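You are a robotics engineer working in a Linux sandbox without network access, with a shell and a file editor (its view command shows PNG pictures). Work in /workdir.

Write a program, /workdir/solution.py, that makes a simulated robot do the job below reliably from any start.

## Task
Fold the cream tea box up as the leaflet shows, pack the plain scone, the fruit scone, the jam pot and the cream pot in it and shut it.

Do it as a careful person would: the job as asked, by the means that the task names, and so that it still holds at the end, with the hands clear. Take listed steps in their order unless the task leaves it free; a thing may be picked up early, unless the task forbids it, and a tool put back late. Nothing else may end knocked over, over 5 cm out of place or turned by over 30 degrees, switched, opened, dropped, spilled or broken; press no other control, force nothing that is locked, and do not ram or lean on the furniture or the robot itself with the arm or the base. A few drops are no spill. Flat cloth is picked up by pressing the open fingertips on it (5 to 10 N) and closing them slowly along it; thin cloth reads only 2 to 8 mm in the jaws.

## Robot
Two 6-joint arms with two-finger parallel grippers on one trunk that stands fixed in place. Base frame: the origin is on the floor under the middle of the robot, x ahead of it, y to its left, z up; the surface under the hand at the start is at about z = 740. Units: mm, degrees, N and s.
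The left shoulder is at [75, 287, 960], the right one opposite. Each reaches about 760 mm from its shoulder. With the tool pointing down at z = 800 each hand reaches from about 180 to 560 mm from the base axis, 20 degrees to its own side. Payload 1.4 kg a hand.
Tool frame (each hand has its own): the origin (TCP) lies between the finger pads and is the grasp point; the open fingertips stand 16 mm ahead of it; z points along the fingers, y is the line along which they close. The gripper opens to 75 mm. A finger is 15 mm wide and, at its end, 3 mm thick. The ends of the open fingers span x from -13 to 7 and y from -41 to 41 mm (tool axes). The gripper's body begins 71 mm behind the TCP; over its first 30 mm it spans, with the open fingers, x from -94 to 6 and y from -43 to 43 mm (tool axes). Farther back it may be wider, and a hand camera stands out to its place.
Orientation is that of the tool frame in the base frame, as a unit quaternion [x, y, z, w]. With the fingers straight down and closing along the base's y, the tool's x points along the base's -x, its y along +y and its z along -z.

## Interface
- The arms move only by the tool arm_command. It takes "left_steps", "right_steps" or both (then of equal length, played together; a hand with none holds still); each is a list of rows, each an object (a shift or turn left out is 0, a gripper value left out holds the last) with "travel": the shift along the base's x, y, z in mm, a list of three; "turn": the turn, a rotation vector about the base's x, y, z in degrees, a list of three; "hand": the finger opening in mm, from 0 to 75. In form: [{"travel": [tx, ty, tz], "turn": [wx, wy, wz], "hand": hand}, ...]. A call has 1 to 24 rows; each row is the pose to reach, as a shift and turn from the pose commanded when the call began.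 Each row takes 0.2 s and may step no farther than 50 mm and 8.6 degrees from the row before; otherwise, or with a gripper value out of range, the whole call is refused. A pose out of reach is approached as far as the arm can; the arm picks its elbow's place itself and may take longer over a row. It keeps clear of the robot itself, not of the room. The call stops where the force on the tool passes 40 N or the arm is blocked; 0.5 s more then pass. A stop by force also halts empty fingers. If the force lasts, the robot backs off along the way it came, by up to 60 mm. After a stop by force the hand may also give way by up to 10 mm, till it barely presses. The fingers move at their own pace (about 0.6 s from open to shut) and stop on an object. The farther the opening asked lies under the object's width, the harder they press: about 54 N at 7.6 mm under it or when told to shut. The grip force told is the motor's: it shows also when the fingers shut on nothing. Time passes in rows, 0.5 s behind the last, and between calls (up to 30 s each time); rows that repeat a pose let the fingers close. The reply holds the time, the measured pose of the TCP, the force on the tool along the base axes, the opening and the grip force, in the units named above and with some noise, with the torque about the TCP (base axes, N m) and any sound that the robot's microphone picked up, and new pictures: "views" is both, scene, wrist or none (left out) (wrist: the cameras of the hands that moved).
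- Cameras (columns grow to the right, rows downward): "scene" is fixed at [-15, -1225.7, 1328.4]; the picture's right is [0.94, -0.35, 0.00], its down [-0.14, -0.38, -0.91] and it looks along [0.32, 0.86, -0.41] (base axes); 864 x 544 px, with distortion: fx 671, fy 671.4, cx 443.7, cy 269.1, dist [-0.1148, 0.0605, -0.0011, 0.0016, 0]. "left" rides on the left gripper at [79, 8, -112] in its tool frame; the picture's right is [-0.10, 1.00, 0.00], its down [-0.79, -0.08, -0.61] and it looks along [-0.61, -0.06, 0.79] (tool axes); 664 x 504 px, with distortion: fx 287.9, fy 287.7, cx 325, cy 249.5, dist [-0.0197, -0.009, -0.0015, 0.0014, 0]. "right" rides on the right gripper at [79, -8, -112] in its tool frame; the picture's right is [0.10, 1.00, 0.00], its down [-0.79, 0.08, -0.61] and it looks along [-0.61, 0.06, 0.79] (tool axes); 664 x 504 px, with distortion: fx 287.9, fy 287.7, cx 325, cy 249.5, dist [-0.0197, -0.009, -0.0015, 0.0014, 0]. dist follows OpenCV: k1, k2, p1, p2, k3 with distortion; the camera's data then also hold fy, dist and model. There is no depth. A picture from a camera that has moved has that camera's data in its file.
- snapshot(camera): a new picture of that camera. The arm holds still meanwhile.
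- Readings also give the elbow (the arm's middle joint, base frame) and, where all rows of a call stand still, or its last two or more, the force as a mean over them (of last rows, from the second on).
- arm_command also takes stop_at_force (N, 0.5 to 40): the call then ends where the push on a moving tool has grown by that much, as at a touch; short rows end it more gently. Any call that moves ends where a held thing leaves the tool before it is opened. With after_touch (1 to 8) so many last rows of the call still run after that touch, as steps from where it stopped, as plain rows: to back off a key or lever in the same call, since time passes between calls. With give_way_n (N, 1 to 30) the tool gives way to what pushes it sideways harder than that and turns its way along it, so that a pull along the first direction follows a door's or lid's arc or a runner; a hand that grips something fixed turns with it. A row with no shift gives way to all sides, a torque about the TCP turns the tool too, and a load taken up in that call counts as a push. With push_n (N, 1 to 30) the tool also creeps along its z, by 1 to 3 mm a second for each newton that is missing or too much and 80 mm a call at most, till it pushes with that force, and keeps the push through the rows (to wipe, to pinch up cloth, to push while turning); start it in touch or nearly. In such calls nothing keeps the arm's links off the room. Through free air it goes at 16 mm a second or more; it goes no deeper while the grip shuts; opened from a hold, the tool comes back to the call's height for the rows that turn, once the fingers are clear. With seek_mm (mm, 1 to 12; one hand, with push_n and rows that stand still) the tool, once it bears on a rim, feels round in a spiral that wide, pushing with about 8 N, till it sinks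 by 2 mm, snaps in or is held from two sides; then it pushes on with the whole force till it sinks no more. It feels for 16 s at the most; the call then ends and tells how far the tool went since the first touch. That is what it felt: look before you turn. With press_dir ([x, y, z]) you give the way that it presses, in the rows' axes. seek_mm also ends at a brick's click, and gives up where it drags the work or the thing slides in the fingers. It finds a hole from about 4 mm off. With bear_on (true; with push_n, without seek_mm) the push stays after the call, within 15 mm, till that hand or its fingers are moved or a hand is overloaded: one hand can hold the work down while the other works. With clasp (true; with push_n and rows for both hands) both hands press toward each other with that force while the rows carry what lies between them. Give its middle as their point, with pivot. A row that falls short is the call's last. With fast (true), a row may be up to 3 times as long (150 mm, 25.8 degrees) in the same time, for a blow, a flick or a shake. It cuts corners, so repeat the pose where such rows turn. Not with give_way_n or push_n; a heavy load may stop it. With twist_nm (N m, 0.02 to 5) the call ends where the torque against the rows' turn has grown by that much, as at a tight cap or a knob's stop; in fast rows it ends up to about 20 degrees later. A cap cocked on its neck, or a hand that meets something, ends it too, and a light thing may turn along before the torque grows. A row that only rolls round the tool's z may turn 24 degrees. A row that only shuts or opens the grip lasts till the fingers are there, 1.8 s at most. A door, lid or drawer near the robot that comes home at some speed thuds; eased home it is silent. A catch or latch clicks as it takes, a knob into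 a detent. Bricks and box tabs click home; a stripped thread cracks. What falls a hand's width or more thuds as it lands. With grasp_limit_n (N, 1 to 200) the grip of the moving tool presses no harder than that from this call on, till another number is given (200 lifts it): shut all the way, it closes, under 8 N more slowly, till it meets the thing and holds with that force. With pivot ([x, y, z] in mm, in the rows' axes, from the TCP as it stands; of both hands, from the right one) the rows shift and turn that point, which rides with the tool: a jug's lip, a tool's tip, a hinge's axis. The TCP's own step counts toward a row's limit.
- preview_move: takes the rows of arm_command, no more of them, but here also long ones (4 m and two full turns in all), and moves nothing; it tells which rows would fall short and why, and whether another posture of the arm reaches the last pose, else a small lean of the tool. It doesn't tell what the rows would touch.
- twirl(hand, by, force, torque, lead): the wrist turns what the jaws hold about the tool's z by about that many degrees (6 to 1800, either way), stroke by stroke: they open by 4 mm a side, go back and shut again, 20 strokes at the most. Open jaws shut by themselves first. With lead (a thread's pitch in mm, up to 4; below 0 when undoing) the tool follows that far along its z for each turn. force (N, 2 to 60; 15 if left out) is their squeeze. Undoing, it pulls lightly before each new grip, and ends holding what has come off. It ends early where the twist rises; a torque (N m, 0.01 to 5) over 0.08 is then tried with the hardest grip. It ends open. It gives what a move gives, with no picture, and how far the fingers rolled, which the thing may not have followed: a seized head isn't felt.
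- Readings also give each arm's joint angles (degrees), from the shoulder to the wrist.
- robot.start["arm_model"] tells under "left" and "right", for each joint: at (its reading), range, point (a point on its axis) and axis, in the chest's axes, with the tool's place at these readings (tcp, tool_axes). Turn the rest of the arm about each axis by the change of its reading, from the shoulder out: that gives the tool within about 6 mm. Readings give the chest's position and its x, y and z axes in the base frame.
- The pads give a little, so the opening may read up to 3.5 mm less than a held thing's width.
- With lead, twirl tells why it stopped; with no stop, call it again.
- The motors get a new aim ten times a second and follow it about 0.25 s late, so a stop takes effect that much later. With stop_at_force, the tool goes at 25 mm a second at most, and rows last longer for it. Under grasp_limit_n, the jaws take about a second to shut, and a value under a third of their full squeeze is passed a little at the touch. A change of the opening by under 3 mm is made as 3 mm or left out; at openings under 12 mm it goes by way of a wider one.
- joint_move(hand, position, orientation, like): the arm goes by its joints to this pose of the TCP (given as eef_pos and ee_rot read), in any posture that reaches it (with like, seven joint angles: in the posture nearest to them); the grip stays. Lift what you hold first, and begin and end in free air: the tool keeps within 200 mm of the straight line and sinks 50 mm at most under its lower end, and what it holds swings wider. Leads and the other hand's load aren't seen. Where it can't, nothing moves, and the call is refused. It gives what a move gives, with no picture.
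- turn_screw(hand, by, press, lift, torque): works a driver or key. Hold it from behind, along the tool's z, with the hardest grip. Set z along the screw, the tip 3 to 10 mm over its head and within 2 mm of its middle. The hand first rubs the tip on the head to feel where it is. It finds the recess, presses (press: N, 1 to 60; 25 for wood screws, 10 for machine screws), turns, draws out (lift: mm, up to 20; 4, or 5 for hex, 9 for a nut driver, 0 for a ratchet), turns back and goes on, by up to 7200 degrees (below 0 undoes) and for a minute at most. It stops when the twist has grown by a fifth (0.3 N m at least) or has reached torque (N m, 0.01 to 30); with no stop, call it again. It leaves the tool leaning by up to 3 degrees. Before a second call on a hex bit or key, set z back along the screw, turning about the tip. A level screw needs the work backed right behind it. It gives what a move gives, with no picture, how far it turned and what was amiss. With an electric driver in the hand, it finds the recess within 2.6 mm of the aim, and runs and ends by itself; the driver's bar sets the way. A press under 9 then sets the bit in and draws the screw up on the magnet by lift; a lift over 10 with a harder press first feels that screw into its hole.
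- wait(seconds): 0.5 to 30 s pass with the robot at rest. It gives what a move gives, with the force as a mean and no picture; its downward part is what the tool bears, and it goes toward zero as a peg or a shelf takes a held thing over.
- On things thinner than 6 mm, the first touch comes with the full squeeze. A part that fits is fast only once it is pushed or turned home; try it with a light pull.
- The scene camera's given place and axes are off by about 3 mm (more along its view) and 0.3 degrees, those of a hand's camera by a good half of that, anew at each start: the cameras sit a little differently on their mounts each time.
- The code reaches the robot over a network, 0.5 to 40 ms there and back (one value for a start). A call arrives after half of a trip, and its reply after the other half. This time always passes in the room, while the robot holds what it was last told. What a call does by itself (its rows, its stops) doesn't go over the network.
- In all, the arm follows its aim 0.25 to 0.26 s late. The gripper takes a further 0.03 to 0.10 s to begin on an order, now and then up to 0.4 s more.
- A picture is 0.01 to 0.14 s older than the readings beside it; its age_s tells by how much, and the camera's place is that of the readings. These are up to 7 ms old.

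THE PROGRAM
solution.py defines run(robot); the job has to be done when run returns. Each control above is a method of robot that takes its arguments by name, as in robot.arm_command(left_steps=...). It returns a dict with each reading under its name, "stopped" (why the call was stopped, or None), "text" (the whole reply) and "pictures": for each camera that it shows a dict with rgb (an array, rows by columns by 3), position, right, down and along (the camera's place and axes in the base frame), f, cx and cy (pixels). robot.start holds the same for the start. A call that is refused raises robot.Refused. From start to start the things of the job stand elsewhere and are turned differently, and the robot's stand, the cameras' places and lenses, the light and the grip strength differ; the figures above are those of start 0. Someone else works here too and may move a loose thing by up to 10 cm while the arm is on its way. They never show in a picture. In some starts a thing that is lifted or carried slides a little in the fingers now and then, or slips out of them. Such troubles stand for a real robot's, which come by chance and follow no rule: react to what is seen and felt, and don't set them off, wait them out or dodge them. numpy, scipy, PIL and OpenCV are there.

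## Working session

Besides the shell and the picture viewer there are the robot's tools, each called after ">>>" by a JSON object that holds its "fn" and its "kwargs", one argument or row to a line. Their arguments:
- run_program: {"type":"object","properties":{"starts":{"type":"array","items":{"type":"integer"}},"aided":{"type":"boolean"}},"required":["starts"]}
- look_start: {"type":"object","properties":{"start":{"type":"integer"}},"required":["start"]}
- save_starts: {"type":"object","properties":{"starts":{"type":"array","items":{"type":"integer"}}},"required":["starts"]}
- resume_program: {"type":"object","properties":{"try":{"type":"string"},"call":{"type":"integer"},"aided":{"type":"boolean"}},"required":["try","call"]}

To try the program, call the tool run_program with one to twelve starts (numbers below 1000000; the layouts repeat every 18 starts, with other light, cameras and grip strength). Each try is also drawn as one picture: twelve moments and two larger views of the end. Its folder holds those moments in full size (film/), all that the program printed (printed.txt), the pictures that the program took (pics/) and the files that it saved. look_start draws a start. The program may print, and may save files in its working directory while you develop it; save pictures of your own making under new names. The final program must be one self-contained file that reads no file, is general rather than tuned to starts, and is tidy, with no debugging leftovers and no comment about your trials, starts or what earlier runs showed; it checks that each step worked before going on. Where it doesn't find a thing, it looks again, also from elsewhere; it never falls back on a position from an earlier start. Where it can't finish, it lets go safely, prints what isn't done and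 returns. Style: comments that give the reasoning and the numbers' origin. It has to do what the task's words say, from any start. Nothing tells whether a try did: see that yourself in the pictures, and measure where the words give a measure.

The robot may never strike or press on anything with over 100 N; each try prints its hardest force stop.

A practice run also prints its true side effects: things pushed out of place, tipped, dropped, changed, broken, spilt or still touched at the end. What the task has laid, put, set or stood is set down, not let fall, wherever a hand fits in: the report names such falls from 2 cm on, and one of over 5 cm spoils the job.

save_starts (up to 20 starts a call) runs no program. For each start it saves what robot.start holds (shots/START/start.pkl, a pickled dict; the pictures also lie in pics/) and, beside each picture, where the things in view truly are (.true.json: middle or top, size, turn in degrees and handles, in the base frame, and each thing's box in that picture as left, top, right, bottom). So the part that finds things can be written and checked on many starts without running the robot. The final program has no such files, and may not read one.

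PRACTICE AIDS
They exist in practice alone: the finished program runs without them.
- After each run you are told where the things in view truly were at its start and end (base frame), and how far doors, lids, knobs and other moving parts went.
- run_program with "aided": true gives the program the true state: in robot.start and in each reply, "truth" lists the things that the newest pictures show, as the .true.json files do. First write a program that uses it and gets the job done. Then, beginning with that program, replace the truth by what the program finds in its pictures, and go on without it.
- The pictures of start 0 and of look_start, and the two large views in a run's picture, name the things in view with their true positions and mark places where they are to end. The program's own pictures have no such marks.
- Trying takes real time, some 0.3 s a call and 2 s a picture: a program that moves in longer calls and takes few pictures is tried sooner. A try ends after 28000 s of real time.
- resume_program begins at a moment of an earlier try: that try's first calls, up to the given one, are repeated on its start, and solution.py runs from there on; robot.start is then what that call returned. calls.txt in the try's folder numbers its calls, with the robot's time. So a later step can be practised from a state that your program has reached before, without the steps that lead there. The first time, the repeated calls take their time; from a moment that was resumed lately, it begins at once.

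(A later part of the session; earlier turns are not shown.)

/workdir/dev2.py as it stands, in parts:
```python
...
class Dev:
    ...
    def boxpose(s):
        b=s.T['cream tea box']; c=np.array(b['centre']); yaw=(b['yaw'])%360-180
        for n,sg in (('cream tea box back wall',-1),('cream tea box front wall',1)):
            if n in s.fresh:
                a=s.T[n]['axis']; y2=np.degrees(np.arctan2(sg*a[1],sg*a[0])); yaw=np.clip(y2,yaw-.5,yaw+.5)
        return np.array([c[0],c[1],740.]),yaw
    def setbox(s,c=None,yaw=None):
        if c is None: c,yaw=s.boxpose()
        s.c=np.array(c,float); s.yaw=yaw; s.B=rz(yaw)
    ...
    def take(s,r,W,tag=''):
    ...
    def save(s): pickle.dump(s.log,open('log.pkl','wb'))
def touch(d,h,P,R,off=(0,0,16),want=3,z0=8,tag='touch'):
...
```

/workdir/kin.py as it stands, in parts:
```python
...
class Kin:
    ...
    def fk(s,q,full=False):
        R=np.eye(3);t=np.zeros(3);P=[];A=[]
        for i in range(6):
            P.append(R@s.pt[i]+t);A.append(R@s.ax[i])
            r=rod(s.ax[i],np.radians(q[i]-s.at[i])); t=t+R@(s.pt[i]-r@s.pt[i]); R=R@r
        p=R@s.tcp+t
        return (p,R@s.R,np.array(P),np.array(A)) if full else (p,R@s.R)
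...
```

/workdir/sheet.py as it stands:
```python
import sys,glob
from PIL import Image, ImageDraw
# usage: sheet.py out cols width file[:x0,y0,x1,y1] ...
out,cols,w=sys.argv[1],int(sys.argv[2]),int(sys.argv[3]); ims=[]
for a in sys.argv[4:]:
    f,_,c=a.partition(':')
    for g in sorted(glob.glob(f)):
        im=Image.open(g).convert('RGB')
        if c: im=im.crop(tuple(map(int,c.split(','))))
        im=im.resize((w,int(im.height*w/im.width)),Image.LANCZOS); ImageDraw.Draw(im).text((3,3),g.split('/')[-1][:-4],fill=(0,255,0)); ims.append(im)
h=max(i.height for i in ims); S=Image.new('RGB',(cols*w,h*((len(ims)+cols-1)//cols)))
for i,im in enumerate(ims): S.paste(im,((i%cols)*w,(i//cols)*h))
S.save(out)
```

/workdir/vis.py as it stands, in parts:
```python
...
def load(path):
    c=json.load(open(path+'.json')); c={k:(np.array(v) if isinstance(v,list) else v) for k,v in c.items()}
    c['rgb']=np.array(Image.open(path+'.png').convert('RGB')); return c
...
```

```bash
cd /workdir && python3 sheet.py /tmp/a.png 2 800 'runs/002_start0/pics/00[3-8]_left.png' && python3 -c "
from PIL import Image
im=Image.open('runs/011_start0/film.png'); print(im.size)"
```

```text
(1280, 1000)
```

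View /workdir/runs/011_start0/film.png

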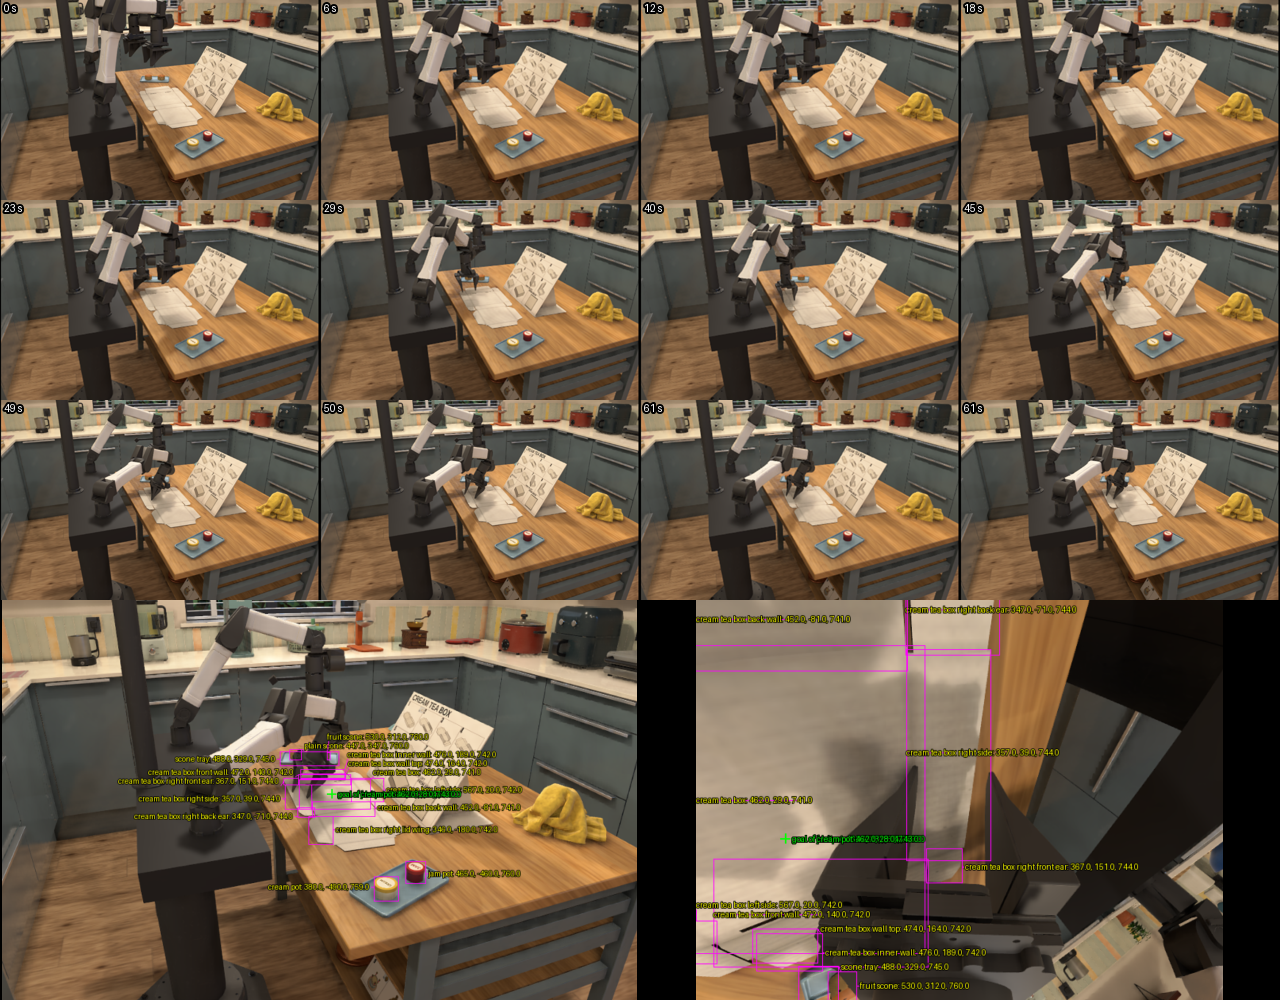

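View /tmp/a.png

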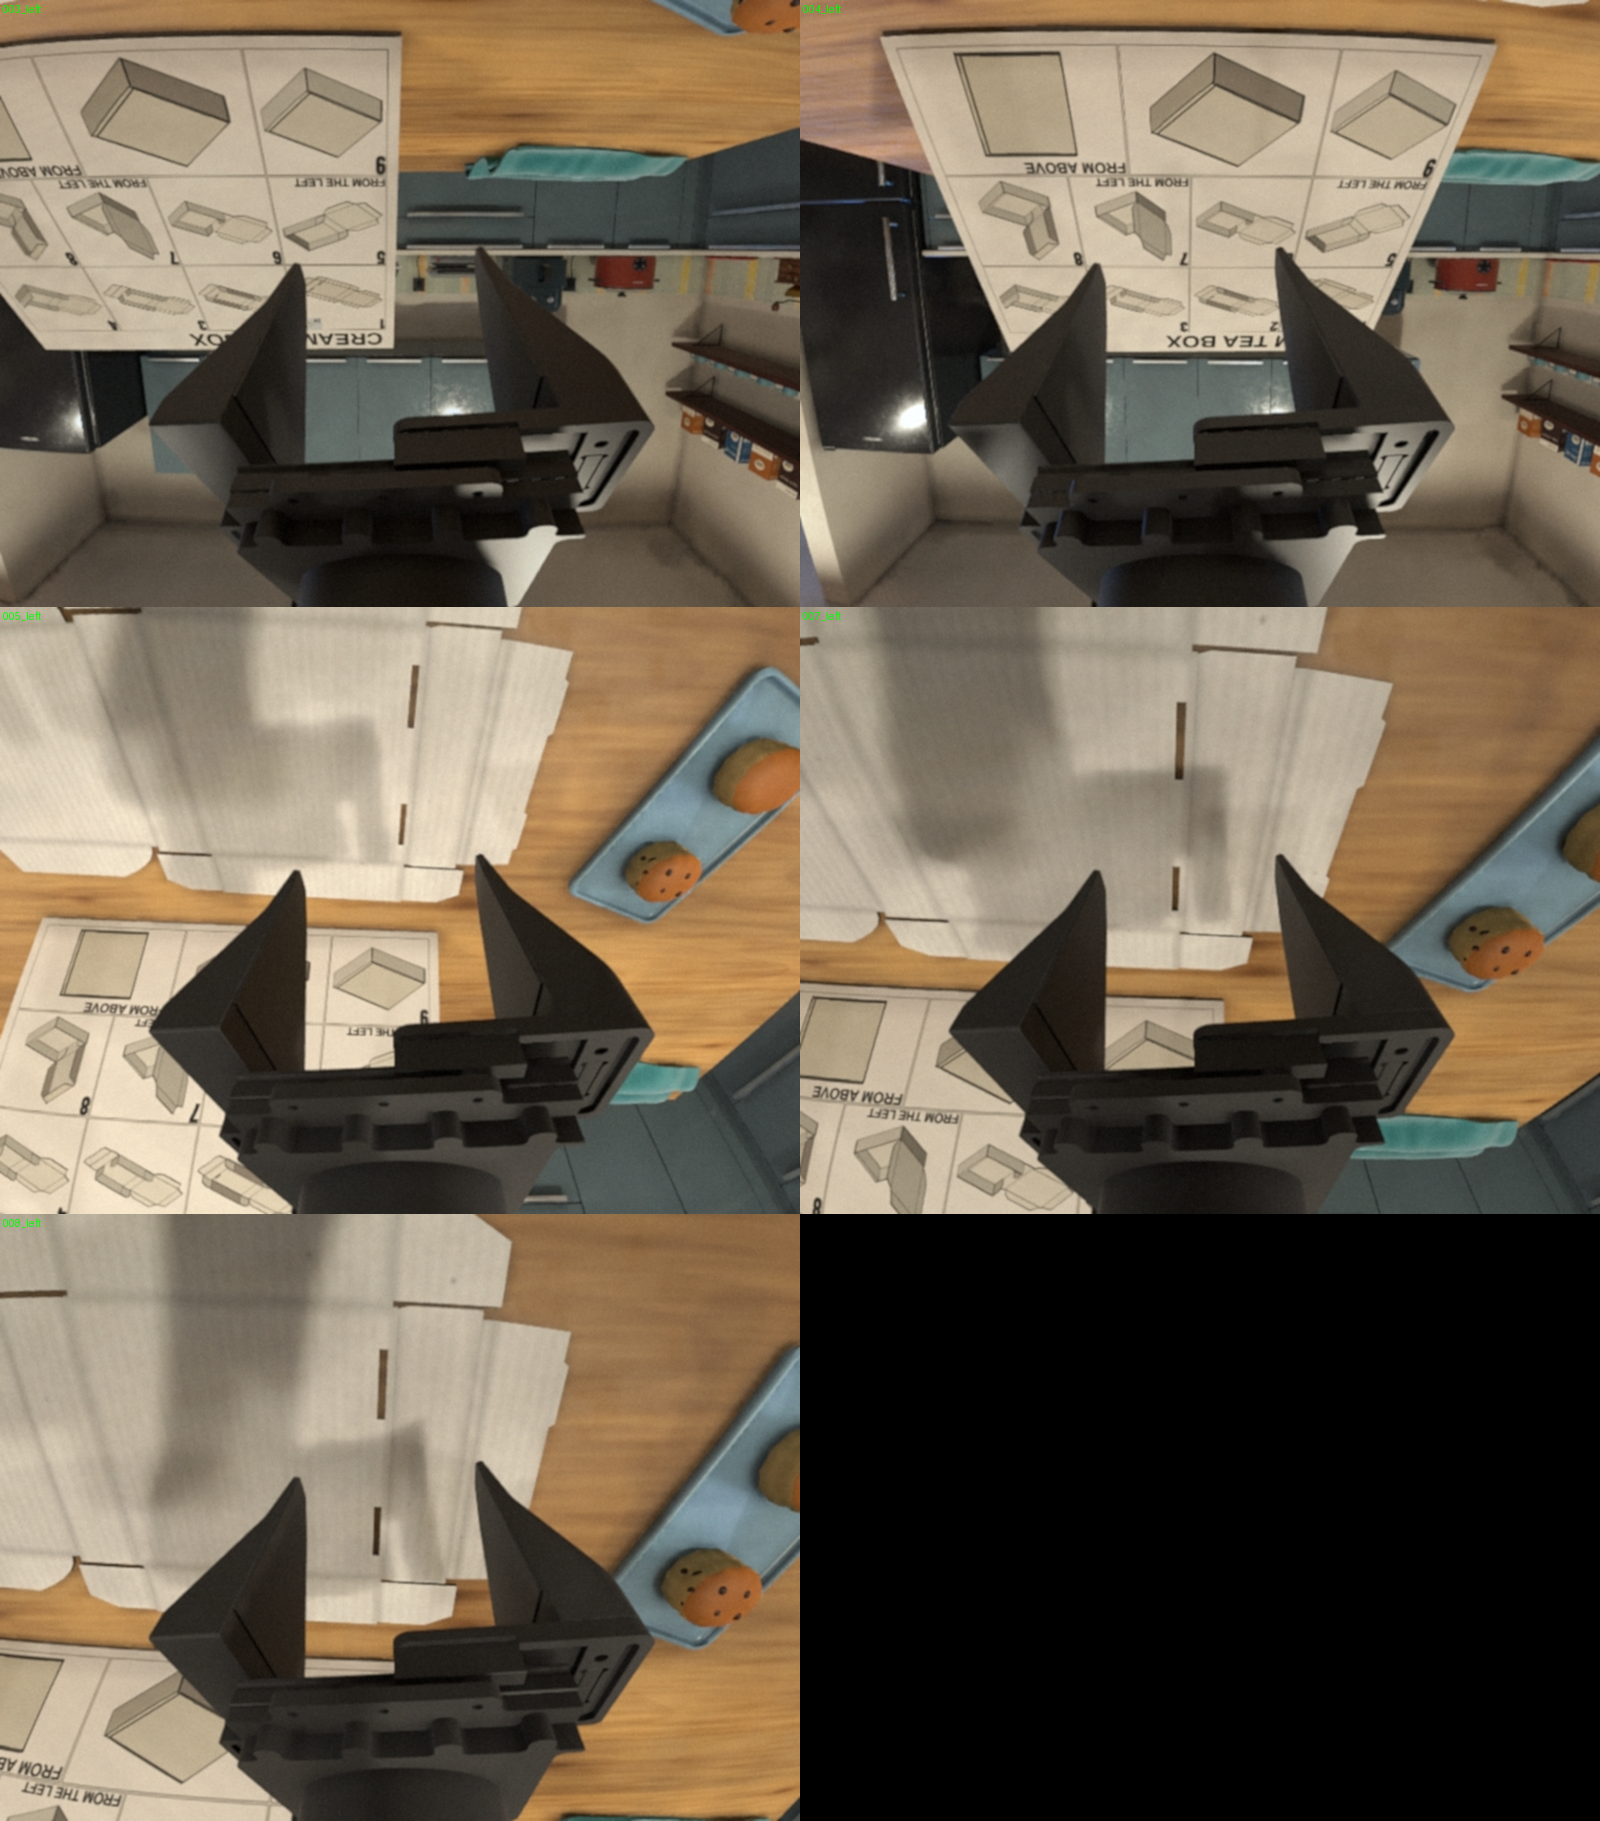

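```bash
cd /workdir && cat > /tmp/k.py <<'E'
import pickle,sys,numpy as np
sys.path.insert(0,'/workdir')
from kin import Kin,J
from scipy.spatial.transform import Rotation as Rot
np.set_printoptions(suppress=True,linewidth=200,precision=2)
st=pickle.load(open('shots/0/start.pkl','rb'))
log=pickle.load(open('runs/011_start0/log.pkl','rb'))
print(log[5]['reply'].keys()); print(log[5]['reply']['text'])
for h,rng in(('left',range(0,17)),('right',range(15,25))):
  k=Kin(st,h); D=[];T=[]
  for i in rng:
    e=log[i]; r=e['reply']; q=np.array(r[h+'_joint angles'])[J]
    p=np.array(r[h+'_eef_pos']); R=Rot.from_quat(r[h+'_ee_rot']).as_matrix()
    cp,cR=e['cmd'][h]; pp,RR,P,A=k.fk(q,True)
    Jm=np.r_[np.cross(A,pp-P).T/1000,A.T]
    dx=np.r_[(cp-p)/1000,Rot.from_matrix(cR@R.T).as_rotvec()]
    dq=np.linalg.solve(Jm,dx); W=np.r_[r[h+'_contact_force'],r[h+'_torque']]
    tau=-Jm.T@W; D.append(dq);T.append(tau)
    print(h[0],i,np.degrees(dq),tau,W[:3])
  D=np.array(D);T=np.array(T)
  for j in range(6):
    c=np.linalg.lstsq(np.c_[D[:,j],np.ones(len(D))],T[:,j],rcond=None); print(j,c[0],np.sqrt(c[1]/len(D)))
print(st['arm_model']['left'])
E
python3 /tmp/k.py
```

```text
dict_keys(['stopped', 'text', 'clock', 'left_eef_pos', 'left_ee_rot', 'left_contact_force', 'left_mean force', 'left_torque', 'left_width', 'left_grip_force', 'left_joint angles', 'left_elbow', 'right_eef_pos', 'right_ee_rot', 'right_contact_force', 'right_mean force', 'right_torque', 'right_width', 'right_grip_force', 'right_joint angles', 'right_elbow', "left joints allow a turn about the tool's z of", 'chest position', 'chest axes', 'truth', 'pictures'])
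clock: 11.6
left_eef_pos: [314.4, 211.5, 755.3]
left_ee_rot: [0.067, 0.998, -0.016, -0.013]
left_contact_force: [0.2, -3.9, 10.1]
left_mean force: [-0.24, -3.62, 10.04]
left_torque: [-0.02, -0.08, -0.05]
left_width: 0.0
left_grip_force: 40.7
left_joint angles: [16.4, 30.6, 0.0, 123.1, 27.4, 87.9, 8.8]
left_elbow: [208.0, 256.1, 1187.0]
right_eef_pos: [368.5, -134.9, 919.9]
right_ee_rot: [0.075, 0.997, 0.016, 0.008]
right_contact_force: [-1.2, -0.3, 0.3]
right_mean force: [-0.75, -0.04, 0.42]
right_torque: [-0.03, 0.03, -0.01]
right_width: 66.1
right_grip_force: 0.1
right_joint angles: [23.7, 24.5, 0.0, 88.2, 65.5, 88.8, 32.4]
right_elbow: [178.9, -248.0, 1199.8]
left joints allow a turn about the tool's z of: [130.0, -110.0]
chest position: [0.0, 0.0, 960.1]
chest axes: [[1.0, 0.0, 0.0001], [0.0, 1.0, 0.0001], [-0.0001, -0.0001, 1.0]]
l 0 [ 0.11  0.14  0.08 -0.22  0.1  -0.16] [-0.12 -0.55 -0.6  -0.12  0.12 -0.07] [-1.  -0.3 -1.7]
l 1 [ 0.04  0.22 -0.34  0.22  0.09 -0.11] [ 0.39  0.18  0.05 -0.06 -0.23  0.03] [0.3 1.3 0.8]
l 2 [ 0.12  0.7   0.04 -0.82  0.15 -0.03] [ 0.17  3.94  2.   -0.59  0.03 -0.01] [ 0.7  0.3 15.2]
l 3 [ 0.01  0.34 -0.07 -2.8   0.37 -0.13] [-0.04  2.07  0.   -1.15  0.05  0.02] [-2.7  0.8 10.1]
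l 4 [ 0.26  0.73  0.47  0.66 -0.21  0.34] [ 0.77  5.04  3.61  0.14 -0.29  0.05] [ 4.2  1.4 17.4]
l 5 [-0.18  0.51  0.31 -0.5   2.37 -0.9 ] [-1.02  2.86  1.8  -0.09  0.74 -0.13] [ 0.2 -3.9 10.1]
l 6 [ 0.36  0.37  0.39 -1.76 -2.3   0.82] [ 1.18  3.24  0.97 -1.   -0.67  0.15] [-0.1  4.4 13.8]
l 7 [-0.2   0.94  0.81 -3.02 -0.38  0.08] [ 0.36  7.71  4.31 -0.68 -0.17  0.07] [ 2.5  0.6 28.1]
l 8 [-0.04  0.76  0.77 -3.55  2.3   0.08] [-0.55  6.72  3.52 -0.82  0.63 -0.05] [ 0.8 -2.2 24.8]
l 9 [ 0.03  0.85  1.01 -1.47  1.52 -1.09] [ 0.27  7.39  4.33 -0.6   0.17 -0.05] [ 2.8 -0.1 27.6]
l 10 [ 0.11  0.99  0.39 -1.11 -2.27  1.37] [ 1.31  6.5   4.48 -0.03 -0.66  0.29] [ 5.8  3.4 22.8]
l 11 [-0.01  0.61  0.21 -1.02 -0.29 -0.28] [ 0.03  2.29  0.27 -1.11  0.03  0.04] [-2.1  0.9 11.1]
l 12 [-0.05  0.    0.02 -0.12 -0.32 -0.32] [ 0.02  0.02  0.36  0.32 -0.05 -0.05] [ 0.9 -0.4 -0.9]
l 13 [ 0.15 -0.1   0.09 -0.06 -0.35 -0.13] [ 0.07 -0.23  0.1   0.27 -0.05 -0.03] [ 0.7 -0.1 -1.5]
l 14 [ 0.05  0.22 -0.19 -0.12 -0.49 -0.22] [ 0.07 -1.03 -1.6  -0.94 -0.03 -0.07] [-4.5  0.5 -2.4]
l 15 [ 0.05  0.27 -0.23 -0.02 -0.49 -0.22] [-0.23 -0.1  -0.63 -0.6   0.08 -0.02] [-2.6 -0.3  0. ]
l 16 [ 0.04  0.27 -0.22 -0.02 -0.49 -0.23] [-0.3  -0.26 -0.61 -0.46  0.08 -0.05] [-2.1 -0.6 -0.5]
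0 [152.4    0.01] [0.43]
1 [487.53  -1.22] [1.15]
2 [254.86   0.39] [0.99]
3 [13.71 -0.22] [0.37]
4 [15.07 -0.  ] [0.14]
5 [8.75 0.02] [0.05]
r 15 [ 0.06  0.29 -0.23  0.18  0.02 -0.35] [ 0.07  0.43 -0.03 -0.27 -0.01 -0.04] [-0.5 -0.7  1.6]
r 16 [ 0.09  0.74  0.01 -0.73  0.06 -0.33] [-0.35  2.71  0.4  -1.11  0.23 -0.15] [-2.8 -1.6  9. ]
r 17 [-0.02  1.42  0.39 -2.03 -0.01 -0.28] [ 0.22  8.07  3.67 -0.97 -0.02 -0.06] [ 0.2 -0.3 21.9]
r 18 [-0.1   1.22  0.65 -2.58 -0.16 -0.36] [-0.89  7.72  3.34 -0.88  0.03 -0.15] [-2.7  0.5 20.7]
r 19 [-0.36  1.17  0.51 -2.26 -0.82 -0.7 ] [-1.74  6.65  3.   -0.57 -0.11 -0.14] [-3.8  2.  16.9]
r 20 [-0.47  1.18  0.29 -1.93 -0.87 -0.68] [-1.82  6.43  2.29 -1.14 -0.   -0.09] [-5.2  0.3 17.1]
r 21 [-0.37  1.31  0.11 -1.74 -0.8  -0.7 ] [-1.64  6.32  2.15 -1.31  0.08 -0.19] [-5.   0.1 16.8]
r 22 [-0.29  1.46 -0.2  -1.43 -0.48 -0.67] [-1.38  5.96  2.16 -1.19  0.13 -0.17] [-3.8  0.4 15.3]
r 23 [-0.03  1.25 -0.2  -0.67 -0.68 -0.48] [ 0.18  5.84  3.68  0.44 -0.07  0.03] [ 4.2  3.5 11.7]
r 24 [ 0.05  0.75 -1.05  0.57 -0.23 -0.16] [-0.14  0.68 -0.68 -1.35  0.01 -0.22] [-3.4 -2.9  3.9]
0 [212.96  -0.21] [0.3]
1 [388.04  -2.22] [1.15]
2 [133.64   1.93] [1.03]
3 [ 5.06 -0.72] [0.52]
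4 [5.67 0.07] [0.08]
5 [ 1.35 -0.11] [0.07]
{'at': [41.21, 11.44, 0.0, 84.94, 83.65, 90.17, 41.04], 'range': [[-148.0, 173.0], [-88.0, 118.0], [0.0, 0.0], [2.0, 175.0], [-88.0, 88.0], [2.0, 178.0], [-118.0, 118.0]], 'point': [[60.0, 300.0, -40.9], [75.0, 286.8, 0.0], [75.0, 286.8, 0.0], [114.4, 252.3, 258.8], [302.6, 87.5, 291.2], [332.3, 61.5, 217.1], [302.7, 87.6, 181.9]], 'axis': [[0.0, 0.0, -1.0], [0.6588, 0.7523, 0.0], [0.0, 0.0, 0.0], [0.6588, 0.7523, 0.0], [0.6588, 0.7523, 0.0], [0.7523, -0.6588, -0.0005], [-0.0016, -0.0025, 1.0]], 'slides': [False, False, False, False, False, False, False], 'tcp': [258.9, 88.1, 50.8], 'tool_axes': [[-1.0, 0.003, -0.0016], [0.003, 1.0, 0.0025], [0.0016, 0.0025, -1.0]]}
```

```bash
cd /workdir
cat > solution.py <<'E'
import os,sys
def run(robot):
    sys.path.insert(0,'/workdir')
    import numpy as np
    from dev2 import Dev,DOWN,rx,ry,rz,touch
    d=Dev(robot); d.setbox((445,8,740),-3.6); T=d.tip
    R=lambda a: ry(a)@rz(90)@DOWN
    off=lambda w:(0,-w/2-1.5,16)
    Y=-55
    d.go(left=T((-60,250,200),DOWN)+(0,),right=T((-62,Y,60),R(-2.5),off(70))+(70,),tag='quiet')
    z0=touch(d,'right',(-62,Y,-8),R(-2.5),off(70),want=20,tag='quiet')
    x=-62
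    for a in (16,22,25,25):
        d.take(robot.arm_command(right_steps=[{'hand':40}]*2,grasp_limit_n=12),['right'],'pinch')
        w=d.a['right'].w; xx=x-(70-w)/2
        d.go(right=T((xx,Y,z0),R(a),off(w)),turn=7,tag='tilt')
        d.take(robot.arm_command(right_steps=[{'hand':70}]),['right'],'quiet')
        d.go(right=T((x,Y,z0),R(-2.5),off(70)),turn=8,tag='back')
    d.go(right=T((-80,Y,6),R(0),off(60))+(60,),tag='up',views='both')
    d.take(robot.arm_command(right_steps=[{'hand':0}]*2,grasp_limit_n=20),['right'],'close')
    d.save()
E
```

```text
(no output)
```

>>> {"fn": "run_program", "kwargs": {
  "starts": [0],
  "aided": true
}}

```text
start 0: the program ran to its end; ended at 52 s after 22 calls; force stops 0; side effects: tea carton right side is still touched; picture: runs/012_start0/film.png
truly, at the start (base frame, mm): cream tea box middle [443.0, 8.0, 741.0], turned 176.0 degrees; plain scone middle [447.0, 347.0, 760.0], turned 157.0 degrees; cream tea box inside top [442.0, 6.0, 743.0], turned 176.0 degrees; fruit scone middle [530.0, 312.0, 760.0], turned -163.0 degrees; jam pot middle [465.0, -460.0, 760.0], turned 110.0 degrees; cream pot middle [380.0, -490.0, 759.0], turned 110.0 degrees; cream tea box right back ear middle [330.0, -95.0, 741.0], turned to 0.0 degrees (shut 90.0, open 0.0); cream tea box right lid wing middle [333.0, -205.0, 741.0], turned to 0.0 degrees (shut 90.0, open 0.0); cream tea box right front ear middle [344.0, 127.0, 741.0], turned to -0.0 degrees (shut 90.0, open 0.0); cream tea box right side middle [337.0, 15.0, 741.0], turned to 0.0 degrees (shut 90.0, open 0.0); cream tea box lid middle [429.0, -208.0, 741.0], turned to 0.0 degrees (shut 90.0, open 0.0); cream tea box back wall middle [436.0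, -103.0, 741.0], turned to -0.0 degrees (shut 90.0, open 0.0); cream tea box front wall middle [450.0, 118.0, 741.0], turned to -0.0 degrees (shut 90.0, open 0.0); cream tea box wall top middle [451.0, 143.0, 741.0], turned to 0.0 degrees (shut 90.0, open 0.0); cream tea box lid flap middle [423.0, -309.0, 741.0], turned to 0.0 degrees (shut 90.0, open 0.0); cream tea box inner wall middle [453.0, 168.0, 741.0], turned to 0.0 degrees (shut 90.0, open 0.0)
truly, at the end (base frame, mm): cream tea box middle [457.0, 5.0, 741.0], turned 177.0 degrees; plain scone middle [447.0, 347.0, 760.0], turned 157.0 degrees; cream tea box inside top [457.0, 4.0, 743.0], turned 177.0 degrees; fruit scone middle [530.0, 312.0, 760.0], turned -163.0 degrees; jam pot middle [465.0, -460.0, 760.0], turned 110.0 degrees; cream pot middle [380.0, -490.0, 759.0], turned 110.0 degrees; cream tea box right side middle [352.0, 11.0, 745.0], turned to 10.2 degrees (shut 90.0, open 0.0); cream tea box right back ear middle [346.0, -99.0, 745.0], turned to 0.1 degrees (shut 90.0, open 0.0); cream tea box back wall middle [451.0, -105.0, 742.0], turned to 0.1 degrees (shut 90.0, open 0.0); cream tea box right front ear middle [358.0, 124.0, 745.0], turned to -0.0 degrees (shut 90.0, open 0.0); cream tea box right lid wing middle [350.0, -208.0, 742.0], turned to 0.1 degrees (shut 90.0, open 0.0); cream tea box front wall middle [463.0, 116.0, 742.0], turned to 0.1 degrees (shut 90.0, open 0.0); cream tea box lid middle [446.0, -211.0, 742.0], turned to -0.1 degrees (shut 90.0, open 0.0); cream tea box wall top middle [465.0, 141.0, 742.0], turned to 0.0 degrees (shut 90.0, open 0.0); cream tea box left side middle [563.0, 0.0, 742.0], turned to 0.0 degrees (shut 90.0, open 0.0); cream tea box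 left back ear middle [557.0, -110.0, 742.0], turned to 0.2 degrees (shut 90.0, open 0.0)
truly, parts that move: cream tea box right back ear turns from 90 (shut) to 0 (open) degrees: 0 at the start, 0 to 0.1 on the way, 0.1 at the end; cream tea box right lid wing turns from 90 (shut) to 0 (open) degrees: 0 at the start, 0 to 0.1 on the way, 0.1 at the end; cream tea box right front ear turns from 90 (shut) to 0 (open) degrees: -0 at the start, -0 to -0 on the way, -0 at the end; cream tea box right side turns from 90 (shut) to 0 (open) degrees: 0 at the start, 0 to 14.5 on the way, 10.2 at the end; cream tea box lid turns from 90 (shut) to 0 (open) degrees: 0 at the start, -0.2 to 0 on the way, -0.1 at the end; cream tea box back wall turns from 90 (shut) to 0 (open) degrees: -0 at the start, -0 to 0.3 on the way, 0.1 at the end; cream tea box front wall turns from 90 (shut) to 0 (open) degrees: -0 at the start, -0 to 0.1 on the way, 0.1 at the end; cream tea box wall top turns from 90 (shut) to 0 (open) degrees: 0 at the start, 0 to 0 on the way, 0 at the end
      box[443.   8.] z741 -3.4 tilt0 
5 pinch t=13.3 | R tip[-100.2  -57.    -5.7] lag[  1.6   1.7 -10.2] 1.2d F[-3.3  1.5 22.6] w63.7
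      box[439.   9.] z741 -3.4 tilt0 
6 tilt t=14.9 | R tip[-96.7 -55.8   3.8] lag[-0.4  0.7 -7.8] 0.9d F[ 0.1  0.1 11.9] w47.9
      box[436.   9.] z741 -3.4 tilt0 RS=2
8 back t=17.0 | R tip[-105.2  -57.3   -5. ] lag[ 6.4  1.9 -9.7] 1.9d F[-4.7  3.4 22.2] w69.1
9 pinch t=22.8 | R tip[-102.4  -57.4   -5.6] lag[ 3.8  2.1 -9.1] 1.3d F[-5.8  1.2 18.7] w63.2
10 tilt t=24.6 | R tip[-98.3 -56.    6.8] lag[ 2.1  1.1 -7.5] 0.9d F[2.9 5.  9.4] w45.7
      box[433.   9.] z741 -3.4 tilt0 RS=8
      box[432.   9.] z741 -2.9 tilt0 RS=8
12 back t=27.0 | R tip[-109.7  -57.6   -4.5] lag[ 10.7   2.2 -10.2] 2.5d F[-7.   2.9 21.6] w68.9
13 pinch t=32.7 | R tip[-105.5  -57.6   -4.9] lag[ 6.8  2.3 -9.8] 1.7d F[-5.5  3.3 19.9] w61.7
      box[433.   9.] z741 -2.9 tilt0 RS=8
14 tilt t=34.7 | R tip[-101.2  -56.7    8.4] lag[ 5.4  1.6 -7.8] 1.8d F[-2.5 -0.8  6.6] w40.7
      box[432.   9.] z741 -2.9 tilt0 RS=9
16 back t=37.1 | R tip[-113.6  -57.9   -3.7] lag[ 14.3   2.5 -11.1] 3.6d F[-6.8  4.6 22.3] w68.8
17 pinch t=42.8 | R tip[-107.3  -58.5   -4.5] lag[  8.5   3.2 -10.2] 2.2d F[-5.3  3.4 19.2] w57.2
      box[433.   8.] z741 -2.9 tilt0 RS=10
18 tilt t=44.5 | R tip[-104.7  -57.8    8.4] lag[ 8.4  2.7 -8.6] 2.5d F[-3.5 -2.   7.2] w42.5
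      box[435.   8.] z741 -2.9 tilt0 RS=14
      box[436.   8.] z741 -2.9 tilt0 RS=14
20 back t=46.9 | R tip[-117.3  -59.1   -3.6] lag[ 17.9   3.6 -11.1] 4.4d F[-7.8  4.4 26.6] w69.5
21 up t=47.7 | R tip[-112.7  -56.     6.4] lag[ 1.1  0.9 -0.4] 1.0d F[ 2.2  3.6 -1.3] w59.8
      box[436.   7.] z741 -2.9 tilt0 RS=14
22 close t=52.1 | R tip[-112.5  -55.     6.3] lag[ 0.9 -0.  -0.3] 0.2d F[-1.5 -1.3  1.3] w0.0
      box[457.   5.] z741 -2.9 tilt0 RS=10
```

```bash
cd /workdir && cat > solution.py <<'E'
import os,sys
def run(robot):
    sys.path.insert(0,'/workdir')
    import numpy as np
    from dev2 import Dev,DOWN,rx,ry,rz,touch
    d=Dev(robot); d.setbox((445,8,740),-3.6); T=d.tip
    R=lambda a: ry(a)@rz(90)@DOWN
    off=lambda w:(0,-w/2-1.5,16)
    Y=-55
    d.go(left=T((-60,250,200),DOWN)+(0,),right=T((-58,Y,60),R(-2.5),off(75))+(75,),tag='quiet')
    z0=touch(d,'right',(-58,Y,-8),R(-2.5),off(75),want=25,tag='quiet')
    x=-58
    d.take(robot.arm_command(right_steps=[{'hand':0}]*2,grasp_limit_n=12,views='wrist'),['right'],'pinch')
    w=d.a['right'].w; xx=x-(75-w)/2
    for a in (1,4,7,10,13,16,19,22):
        d.go(right=T((xx,Y,z0-a*.1),R(a),off(w)),turn=7,tag='tilt',views='wrist')
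        if d.a['right'].w<w-8: break
    d.save()
E
```

```text
(no output)
```

>>> {"fn": "run_program", "kwargs": {
  "starts": [0],
  "aided": true
}}

```text
start 0: the program ran to its end; ended at 19 s after 11 calls; force stops 0; side effects: tea carton is still touched; picture: runs/013_start0/film.png
truly, at the start (base frame, mm): cream tea box middle [443.0, 8.0, 741.0], turned 176.0 degrees; plain scone middle [447.0, 347.0, 760.0], turned 157.0 degrees; cream tea box inside top [442.0, 6.0, 743.0], turned 176.0 degrees; fruit scone middle [530.0, 312.0, 760.0], turned -163.0 degrees; jam pot middle [465.0, -460.0, 760.0], turned 110.0 degrees; cream pot middle [380.0, -490.0, 759.0], turned 110.0 degrees; cream tea box right back ear middle [330.0, -95.0, 741.0], turned to 0.0 degrees (shut 90.0, open 0.0); cream tea box right lid wing middle [333.0, -205.0, 741.0], turned to 0.0 degrees (shut 90.0, open 0.0); cream tea box right front ear middle [344.0, 127.0, 741.0], turned to -0.0 degrees (shut 90.0, open 0.0); cream tea box right side middle [337.0, 15.0, 741.0], turned to 0.0 degrees (shut 90.0, open 0.0); cream tea box lid middle [429.0, -208.0, 741.0], turned to 0.0 degrees (shut 90.0, open 0.0); cream tea box back wall middle [436.0, -103.0, 741.0], turned to -0.0 degrees (shut 90.0, open 0.0); cream tea box front wall middle [450.0, 118.0, 741.0], turned to -0.0 degrees (shut 90.0, open 0.0); cream tea box wall top middle [451.0, 143.0, 741.0], turned to 0.0 degrees (shut 90.0, open 0.0); cream tea box lid flap middle [423.0, -309.0, 741.0], turned to 0.0 degrees (shut 90.0, open 0.0); cream tea box inner wall middle [453.0, 168.0, 741.0], turned to 0.0 degrees (shut 90.0, open 0.0)
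truly, at the end (base frame, mm): cream tea box middle [436.0, 8.0, 741.0], turned 177.0 degrees; plain scone middle [447.0, 347.0, 760.0], turned 157.0 degrees; cream tea box inside top [436.0, 7.0, 743.0], turned 177.0 degrees; fruit scone middle [530.0, 312.0, 760.0], turned -163.0 degrees; jam pot middle [465.0, -460.0, 760.0], turned 110.0 degrees; cream pot middle [380.0, -490.0, 759.0], turned 110.0 degrees; cream tea box right side middle [330.0, 15.0, 744.0], turned to 5.6 degrees (shut 90.0, open 0.0); cream tea box right back ear middle [324.0, -95.0, 744.0], turned to 0.2 degrees (shut 90.0, open 0.0); cream tea box back wall middle [429.0, -102.0, 741.0], turned to 0.2 degrees (shut 90.0, open 0.0); cream tea box right lid wing middle [327.0, -205.0, 742.0], turned to 0.0 degrees (shut 90.0, open 0.0); cream tea box right front ear middle [337.0, 127.0, 744.0], turned to -0.0 degrees (shut 90.0, open 0.0); cream tea box lid middle [423.0, -207.0, 742.0], turned to -0.2 degrees (shut 90.0, open 0.0); cream tea box front wall middle [442.0, 119.0, 742.0], turned to 0.1 degrees (shut 90.0, open 0.0); cream tea box left side middle [541.0, 2.0, 742.0], turned to 0.0 degrees (shut 90.0, open 0.0); cream tea box left back ear middle [535.0, -108.0, 742.0], turned to 0.2 degrees (shut 90.0, open 0.0); cream tea box wall top middle [444.0, 144.0, 742.0], turned to -0.0 degrees (shut 90.0, open 0.0)
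truly, parts that move: cream tea box right back ear turns from 90 (shut) to 0 (open) degrees: 0 at the start, 0 to 0.2 on the way, 0.2 at the end; cream tea box right lid wing turns from 90 (shut) to 0 (open) degrees: 0 at the start, 0 to 0 on the way, 0 at the end; cream tea box right front ear turns from 90 (shut) to 0 (open) degrees: -0 at the start, -0 to -0 on the way, -0 at the end; cream tea box right side turns from 90 (shut) to 0 (open) degrees: 0 at the start, 0 to 24.1 on the way, 5.6 at the end; cream tea box lid turns from 90 (shut) to 0 (open) degrees: 0 at the start, -0.2 to 0 on the way, -0.2 at the end; cream tea box back wall turns from 90 (shut) to 0 (open) degrees: -0 at the start, -0 to 0.2 on the way, 0.2 at the end; cream tea box front wall turns from 90 (shut) to 0 (open) degrees: -0 at the start, -0 to 0.1 on the way, 0.1 at the end; cream tea box wall top turns from 90 (shut) to 0 (open) degrees: 0 at the start, 0 to 0 on the way, -0 at the end
      box[443.   8.] z741 -3.4 tilt0 
5 pinch t=13.3 | R tip[-99.6 -57.8  -6.6] lag[  2.5   2.5 -12.9] 1.4d F[-2.2  1.8 27.2] w68.6
      box[438.   8.] z741 -3.4 tilt0 
6 tilt t=14.0 | R tip[-98.9 -57.4  -4.9] lag[  2.3   1.9 -11.2] 1.5d F[-6.7  3.  22.4] w68.2
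      box[438.   8.] z741 -3.4 tilt0 RS=4
7 tilt t=15.3 | R tip[-98.7 -57.1  -2.6] lag[  2.1   1.7 -11.9] 1.4d F[-3.2  3.5 22.5] w67.9
      box[438.   8.] z741 -3.4 tilt0 RS=9
8 tilt t=16.1 | R tip[-98.9 -57.2  -0.7] lag[  2.3   1.8 -12.4] 1.3d F[-5.8  2.9 23.6] w67.7
      box[438.   8.] z741 -3.4 tilt0 RS=14
9 tilt t=16.8 | R tip[-98.5 -57.    0.9] lag[  2.3   1.6 -12.3] 1.3d F[-4.4  2.1 22.5] w67.1
      box[438.   8.] z741 -3.4 tilt0 RS=19
10 tilt t=17.6 | R tip[-98.2 -56.8   2.9] lag[  2.2   1.6 -12.9] 0.8d F[-4.   2.  21.4] w66.6
      box[438.   8.] z741 -3.4 tilt0 RS=24
11 tilt t=19.1 | R tip[-94.  -55.9   2.4] lag[ -1.3   0.7 -10.9] 1.1d F[-0.2  1.3 18.3] w51.1
      box[436.   8.] z741 -3.4 tilt0 RS=6
```

```bash
cd /workdir && ls runs/013_start0/pics | grep png; python3 sheet.py /tmp/a.png 3 600 'runs/013_start0/pics/0[01][1-9]_right.png:220,170,460,290' 'runs/013_start0/pics/010_right.png:220,170,460,290'
```

```text
000_left.png
000_right.png
000_scene.png
006_right.png
008_right.png
009_right.png
010_right.png
011_right.png
012_right.png
013_right.png
```

View /tmp/a.png

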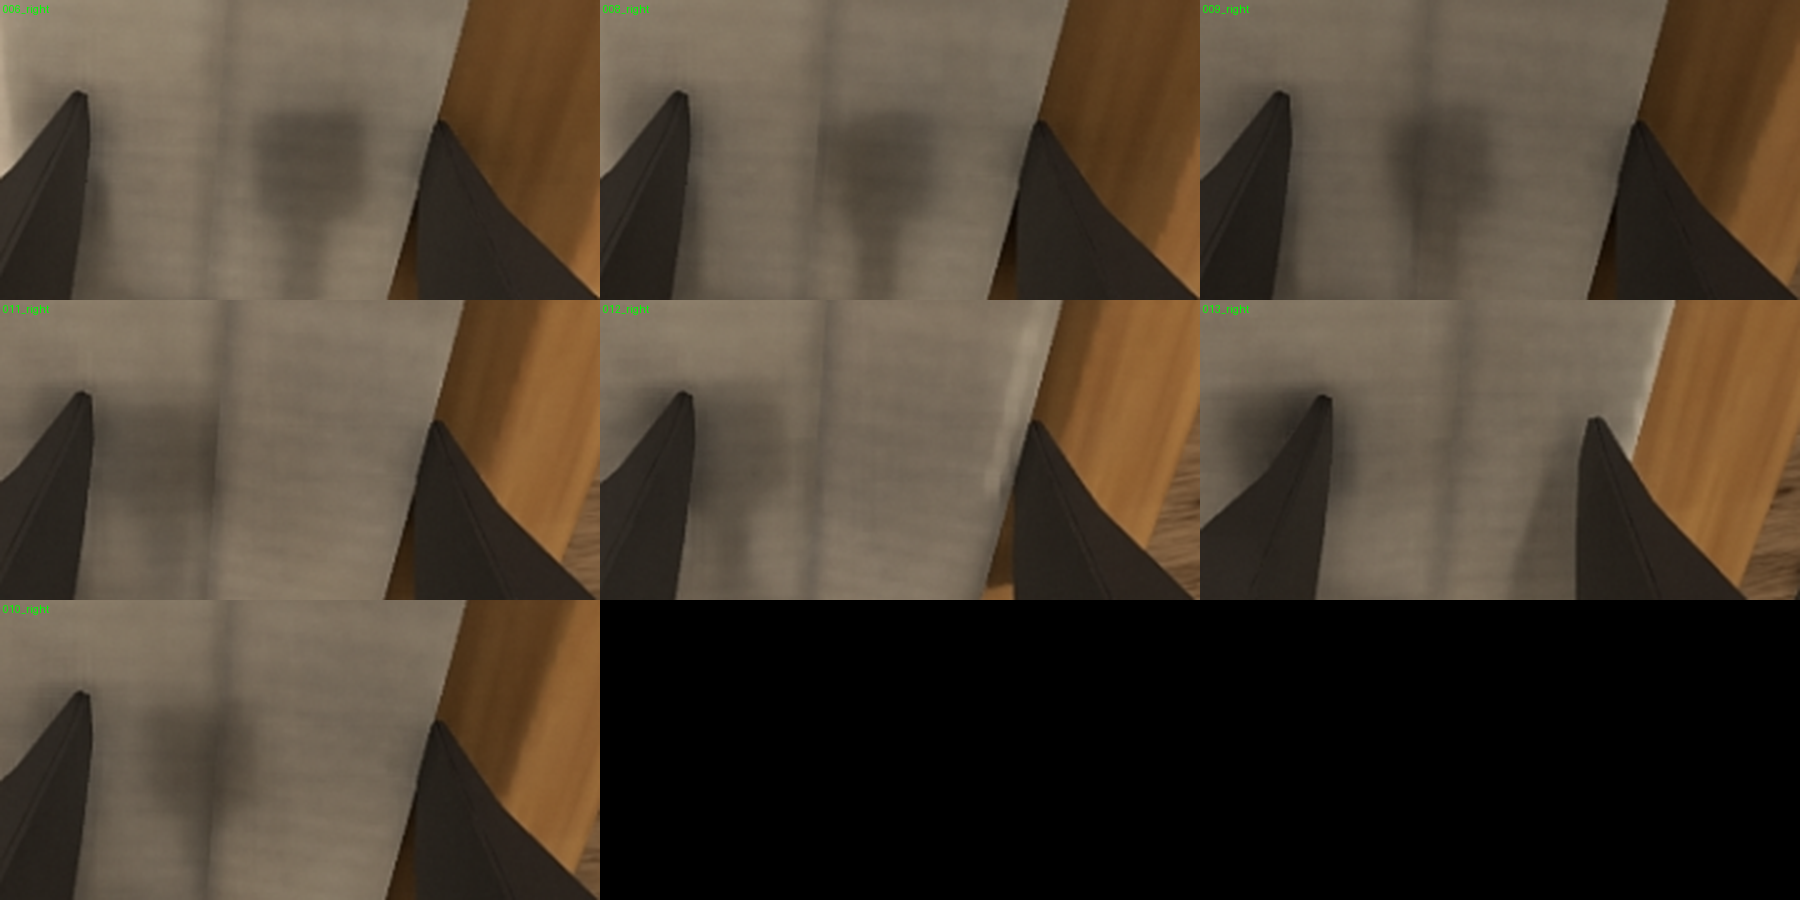

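```bash
cd /workdir && cat > solution.py <<'E'
import os,sys
def run(robot):
    sys.path.insert(0,'/workdir')
    import numpy as np
    from dev2 import Dev,DOWN,rx,ry,rz,touch
    d=Dev(robot); d.setbox((445,8,740),-3.6); T=d.tip
    R=lambda a: ry(a)@rz(90)@DOWN
    off=lambda w:(0,-w/2-1.5,16)
    Y=-55
    d.go(left=T((-60,250,200),DOWN)+(0,),right=T((-58,Y,60),R(-2.5),off(75))+(75,),tag='quiet')
    for N,F in((18,30),(12,25),(12,25)):
        c,y=d.boxpose(); d.setbox(c+[2,0,0],-3.4)
        z0=touch(d,'right',(-58,Y,-10),R(-2.5),off(75),want=F,tag='quiet')
        x=-58
        d.take(robot.arm_command(right_steps=[{'hand':0}]*2,grasp_limit_n=N),['right'],'pinch')
        w=d.a['right'].w; xx=x-(75-w)/2
        for a in (4,10,13,16,19,22,25):
            d.go(right=T((xx,Y,z0-a*.1),R(a),off(w)),turn=3,tag='quiet'); print(a,d.a['right'].w,d.a['right'].F)
            if d.a['right'].w<w-14: break
        d.go(right=T((xx,Y,20),R(a),off(w))+(75,),tag='quiet')
        d.go(right=T((x,Y,30),R(-2.5),off(75)),tag='quiet')
    d.save()
E
```

```text
(no output)
```

>>> {"fn": "run_program", "kwargs": {
  "starts": [0],
  "aided": true
}}

```text
start 0: the program ran to its end; ended at 62 s after 34 calls; force stops 0; side effects: none; picture: runs/014_start0/film.png
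truly, at the start (base frame, mm): cream tea box middle [443.0, 8.0, 741.0], turned 176.0 degrees; plain scone middle [447.0, 347.0, 760.0], turned 157.0 degrees; cream tea box inside top [442.0, 6.0, 743.0], turned 176.0 degrees; fruit scone middle [530.0, 312.0, 760.0], turned -163.0 degrees; jam pot middle [465.0, -460.0, 760.0], turned 110.0 degrees; cream pot middle [380.0, -490.0, 759.0], turned 110.0 degrees; cream tea box right back ear middle [330.0, -95.0, 741.0], turned to 0.0 degrees (shut 90.0, open 0.0); cream tea box right lid wing middle [333.0, -205.0, 741.0], turned to 0.0 degrees (shut 90.0, open 0.0); cream tea box right front ear middle [344.0, 127.0, 741.0], turned to -0.0 degrees (shut 90.0, open 0.0); cream tea box right side middle [337.0, 15.0, 741.0], turned to 0.0 degrees (shut 90.0, open 0.0); cream tea box lid middle [429.0, -208.0, 741.0], turned to 0.0 degrees (shut 90.0, open 0.0); cream tea box back wall middle [436.0, -103.0, 741.0], turned to -0.0 degrees (shut 90.0, open 0.0); cream tea box front wall middle [450.0, 118.0, 741.0], turned to -0.0 degrees (shut 90.0, open 0.0); cream tea box wall top middle [451.0, 143.0, 741.0], turned to 0.0 degrees (shut 90.0, open 0.0); cream tea box lid flap middle [423.0, -309.0, 741.0], turned to 0.0 degrees (shut 90.0, open 0.0); cream tea box inner wall middle [453.0, 168.0, 741.0], turned to 0.0 degrees (shut 90.0, open 0.0)
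truly, at the end (base frame, mm): cream tea box middle [455.0, 0.0, 742.0], turned 177.0 degrees; plain scone middle [447.0, 347.0, 760.0], turned 157.0 degrees; cream tea box inside top [455.0, -1.0, 743.0], turned 177.0 degrees; fruit scone middle [530.0, 312.0, 760.0], turned -163.0 degrees; jam pot middle [465.0, -460.0, 760.0], turned 110.0 degrees; cream pot middle [380.0, -490.0, 759.0], turned 110.0 degrees; cream tea box right side middle [351.0, 6.0, 750.0], turned to 21.9 degrees (shut 90.0, open 0.0); cream tea box right back ear middle [345.0, -104.0, 750.0], turned to 0.2 degrees (shut 90.0, open 0.0); cream tea box back wall middle [449.0, -110.0, 742.0], turned to -0.0 degrees (shut 90.0, open 0.0); cream tea box right front ear middle [357.0, 119.0, 750.0], turned to -0.0 degrees (shut 90.0, open 0.0); cream tea box right lid wing middle [347.0, -213.0, 742.0], turned to 0.0 degrees (shut 90.0, open 0.0); cream tea box front wall middle [461.0, 111.0, 742.0], turned to 0.3 degrees (shut 90.0, open 0.0); cream tea box lid middle [443.0, -216.0, 741.0], turned to 0.0 degrees (shut 90.0, open 0.0); cream tea box wall top middle [462.0, 136.0, 742.0], turned to -0.0 degrees (shut 90.0, open 0.0); cream tea box left side middle [560.0, -5.0, 742.0], turned to 0.3 degrees (shut 90.0, open 0.0); cream tea box left back ear middle [554.0, -115.0, 742.0], turned to 0.3 degrees (shut 90.0, open 0.0)
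truly, parts that move: cream tea box right back ear turns from 90 (shut) to 0 (open) degrees: 0 at the start, 0 to 0.2 on the way, 0.2 at the end; cream tea box right lid wing turns from 90 (shut) to 0 (open) degrees: 0 at the start, 0 to 0 on the way, 0 at the end; cream tea box right front ear turns from 90 (shut) to 0 (open) degrees: -0 at the start, -0 to -0 on the way, -0 at the end; cream tea box right side turns from 90 (shut) to 0 (open) degrees: 0 at the start, 0 to 45.2 on the way, 21.9 at the end; cream tea box lid turns from 90 (shut) to 0 (open) degrees: 0 at the start, -0.3 to 0 on the way, 0 at the end; cream tea box back wall turns from 90 (shut) to 0 (open) degrees: -0 at the start, -0 to 0.3 on the way, -0 at the end; cream tea box front wall turns from 90 (shut) to 0 (open) degrees: -0 at the start, -0 to 0.4 on the way, 0.3 at the end; cream tea box wall top turns from 90 (shut) to 0 (open) degrees: 0 at the start, 0 to 0 on the way, -0 at the end
      box[443.   8.] z741 -3.4 tilt0 
5 pinch t=13.2 | R tip[-101.9  -59.1   -7.4] lag[  4.8   3.6 -13.1] 1.9d F[-3.5  2.  29.9] w64.8
      box[438.   9.] z741 -3.4 tilt0 
      box[438.   9.] z741 -3.4 tilt0 RS=9
4 64.3 [-6.2  4.2 26.2]
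      box[438.   9.] z741 -3.4 tilt0 RS=19
10 63.5 [-3.2  4.4 23.6]
      box[438.   8.] z741 -3.4 tilt0 RS=24
13 62.8 [-1.6  4.6 24.7]
      box[438.   8.] z741 -3.4 tilt0 RS=28
16 56.7 [-0.3  4.2 22.2]
      box[439.   8.] z741 -3.4 tilt0 RS=10
19 45.7 [ 3.3  2.5 19.2]
      box[441.   7.] z741 -3.4 tilt0 RS=10
16 pinch t=32.4 | R tip[-99.5 -57.4  -6.2] lag[  2.5   2.1 -12.3] 1.0d F[-3.8  1.8 27.2] w64.6
      box[436.   7.] z741 -2.9 tilt0 RS=10
      box[436.   7.] z741 -2.9 tilt0 RS=19
4 63.9 [-5.9  2.  20.9]
      box[436.   7.] z741 -2.9 tilt0 RS=28
10 62.6 [-3.9  1.3 20.3]
      box[436.   7.] z741 -2.9 tilt0 RS=33
13 60.8 [-1.7  2.5 20. ]
      box[436.   7.] z741 -2.9 tilt0 RS=38
16 58.9 [-0.4  3.6 18.9]
      box[444.   6.] z741 -3.4 tilt0 RS=25
19 40.9 [ 0.7  3.2 12.8]
      box[450.   4.] z741 -3.4 tilt0 RS=17
27 pinch t=51.8 | R tip[-100.6  -56.5   -6. ] lag[  3.6   1.2 -12. ] 1.1d F[-3.   3.1 22.7] w60.5
      box[445.   4.] z741 -2.9 tilt0 RS=17
      box[445.   3.] z741 -2.9 tilt0 RS=27
4 59.2 [-3.3  4.7 23.7]
      box[445.   3.] z741 -2.9 tilt0 RS=36
10 58.0 [-3.9  2.  22.1]
      box[445.   3.] z741 -2.9 tilt0 RS=41
13 56.3 [-2.5  2.  21.2]
      box[445.   3.] z741 -2.9 tilt0 RS=45
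16 54.4 [-2.2  3.1 19. ]
      box[452.   2.] z741 -3.4 tilt0 RS=37
19 40.1 [-1.3  2.1 14.8]
      box[455.   0.] z742 -2.9 tilt0 RS=22
```

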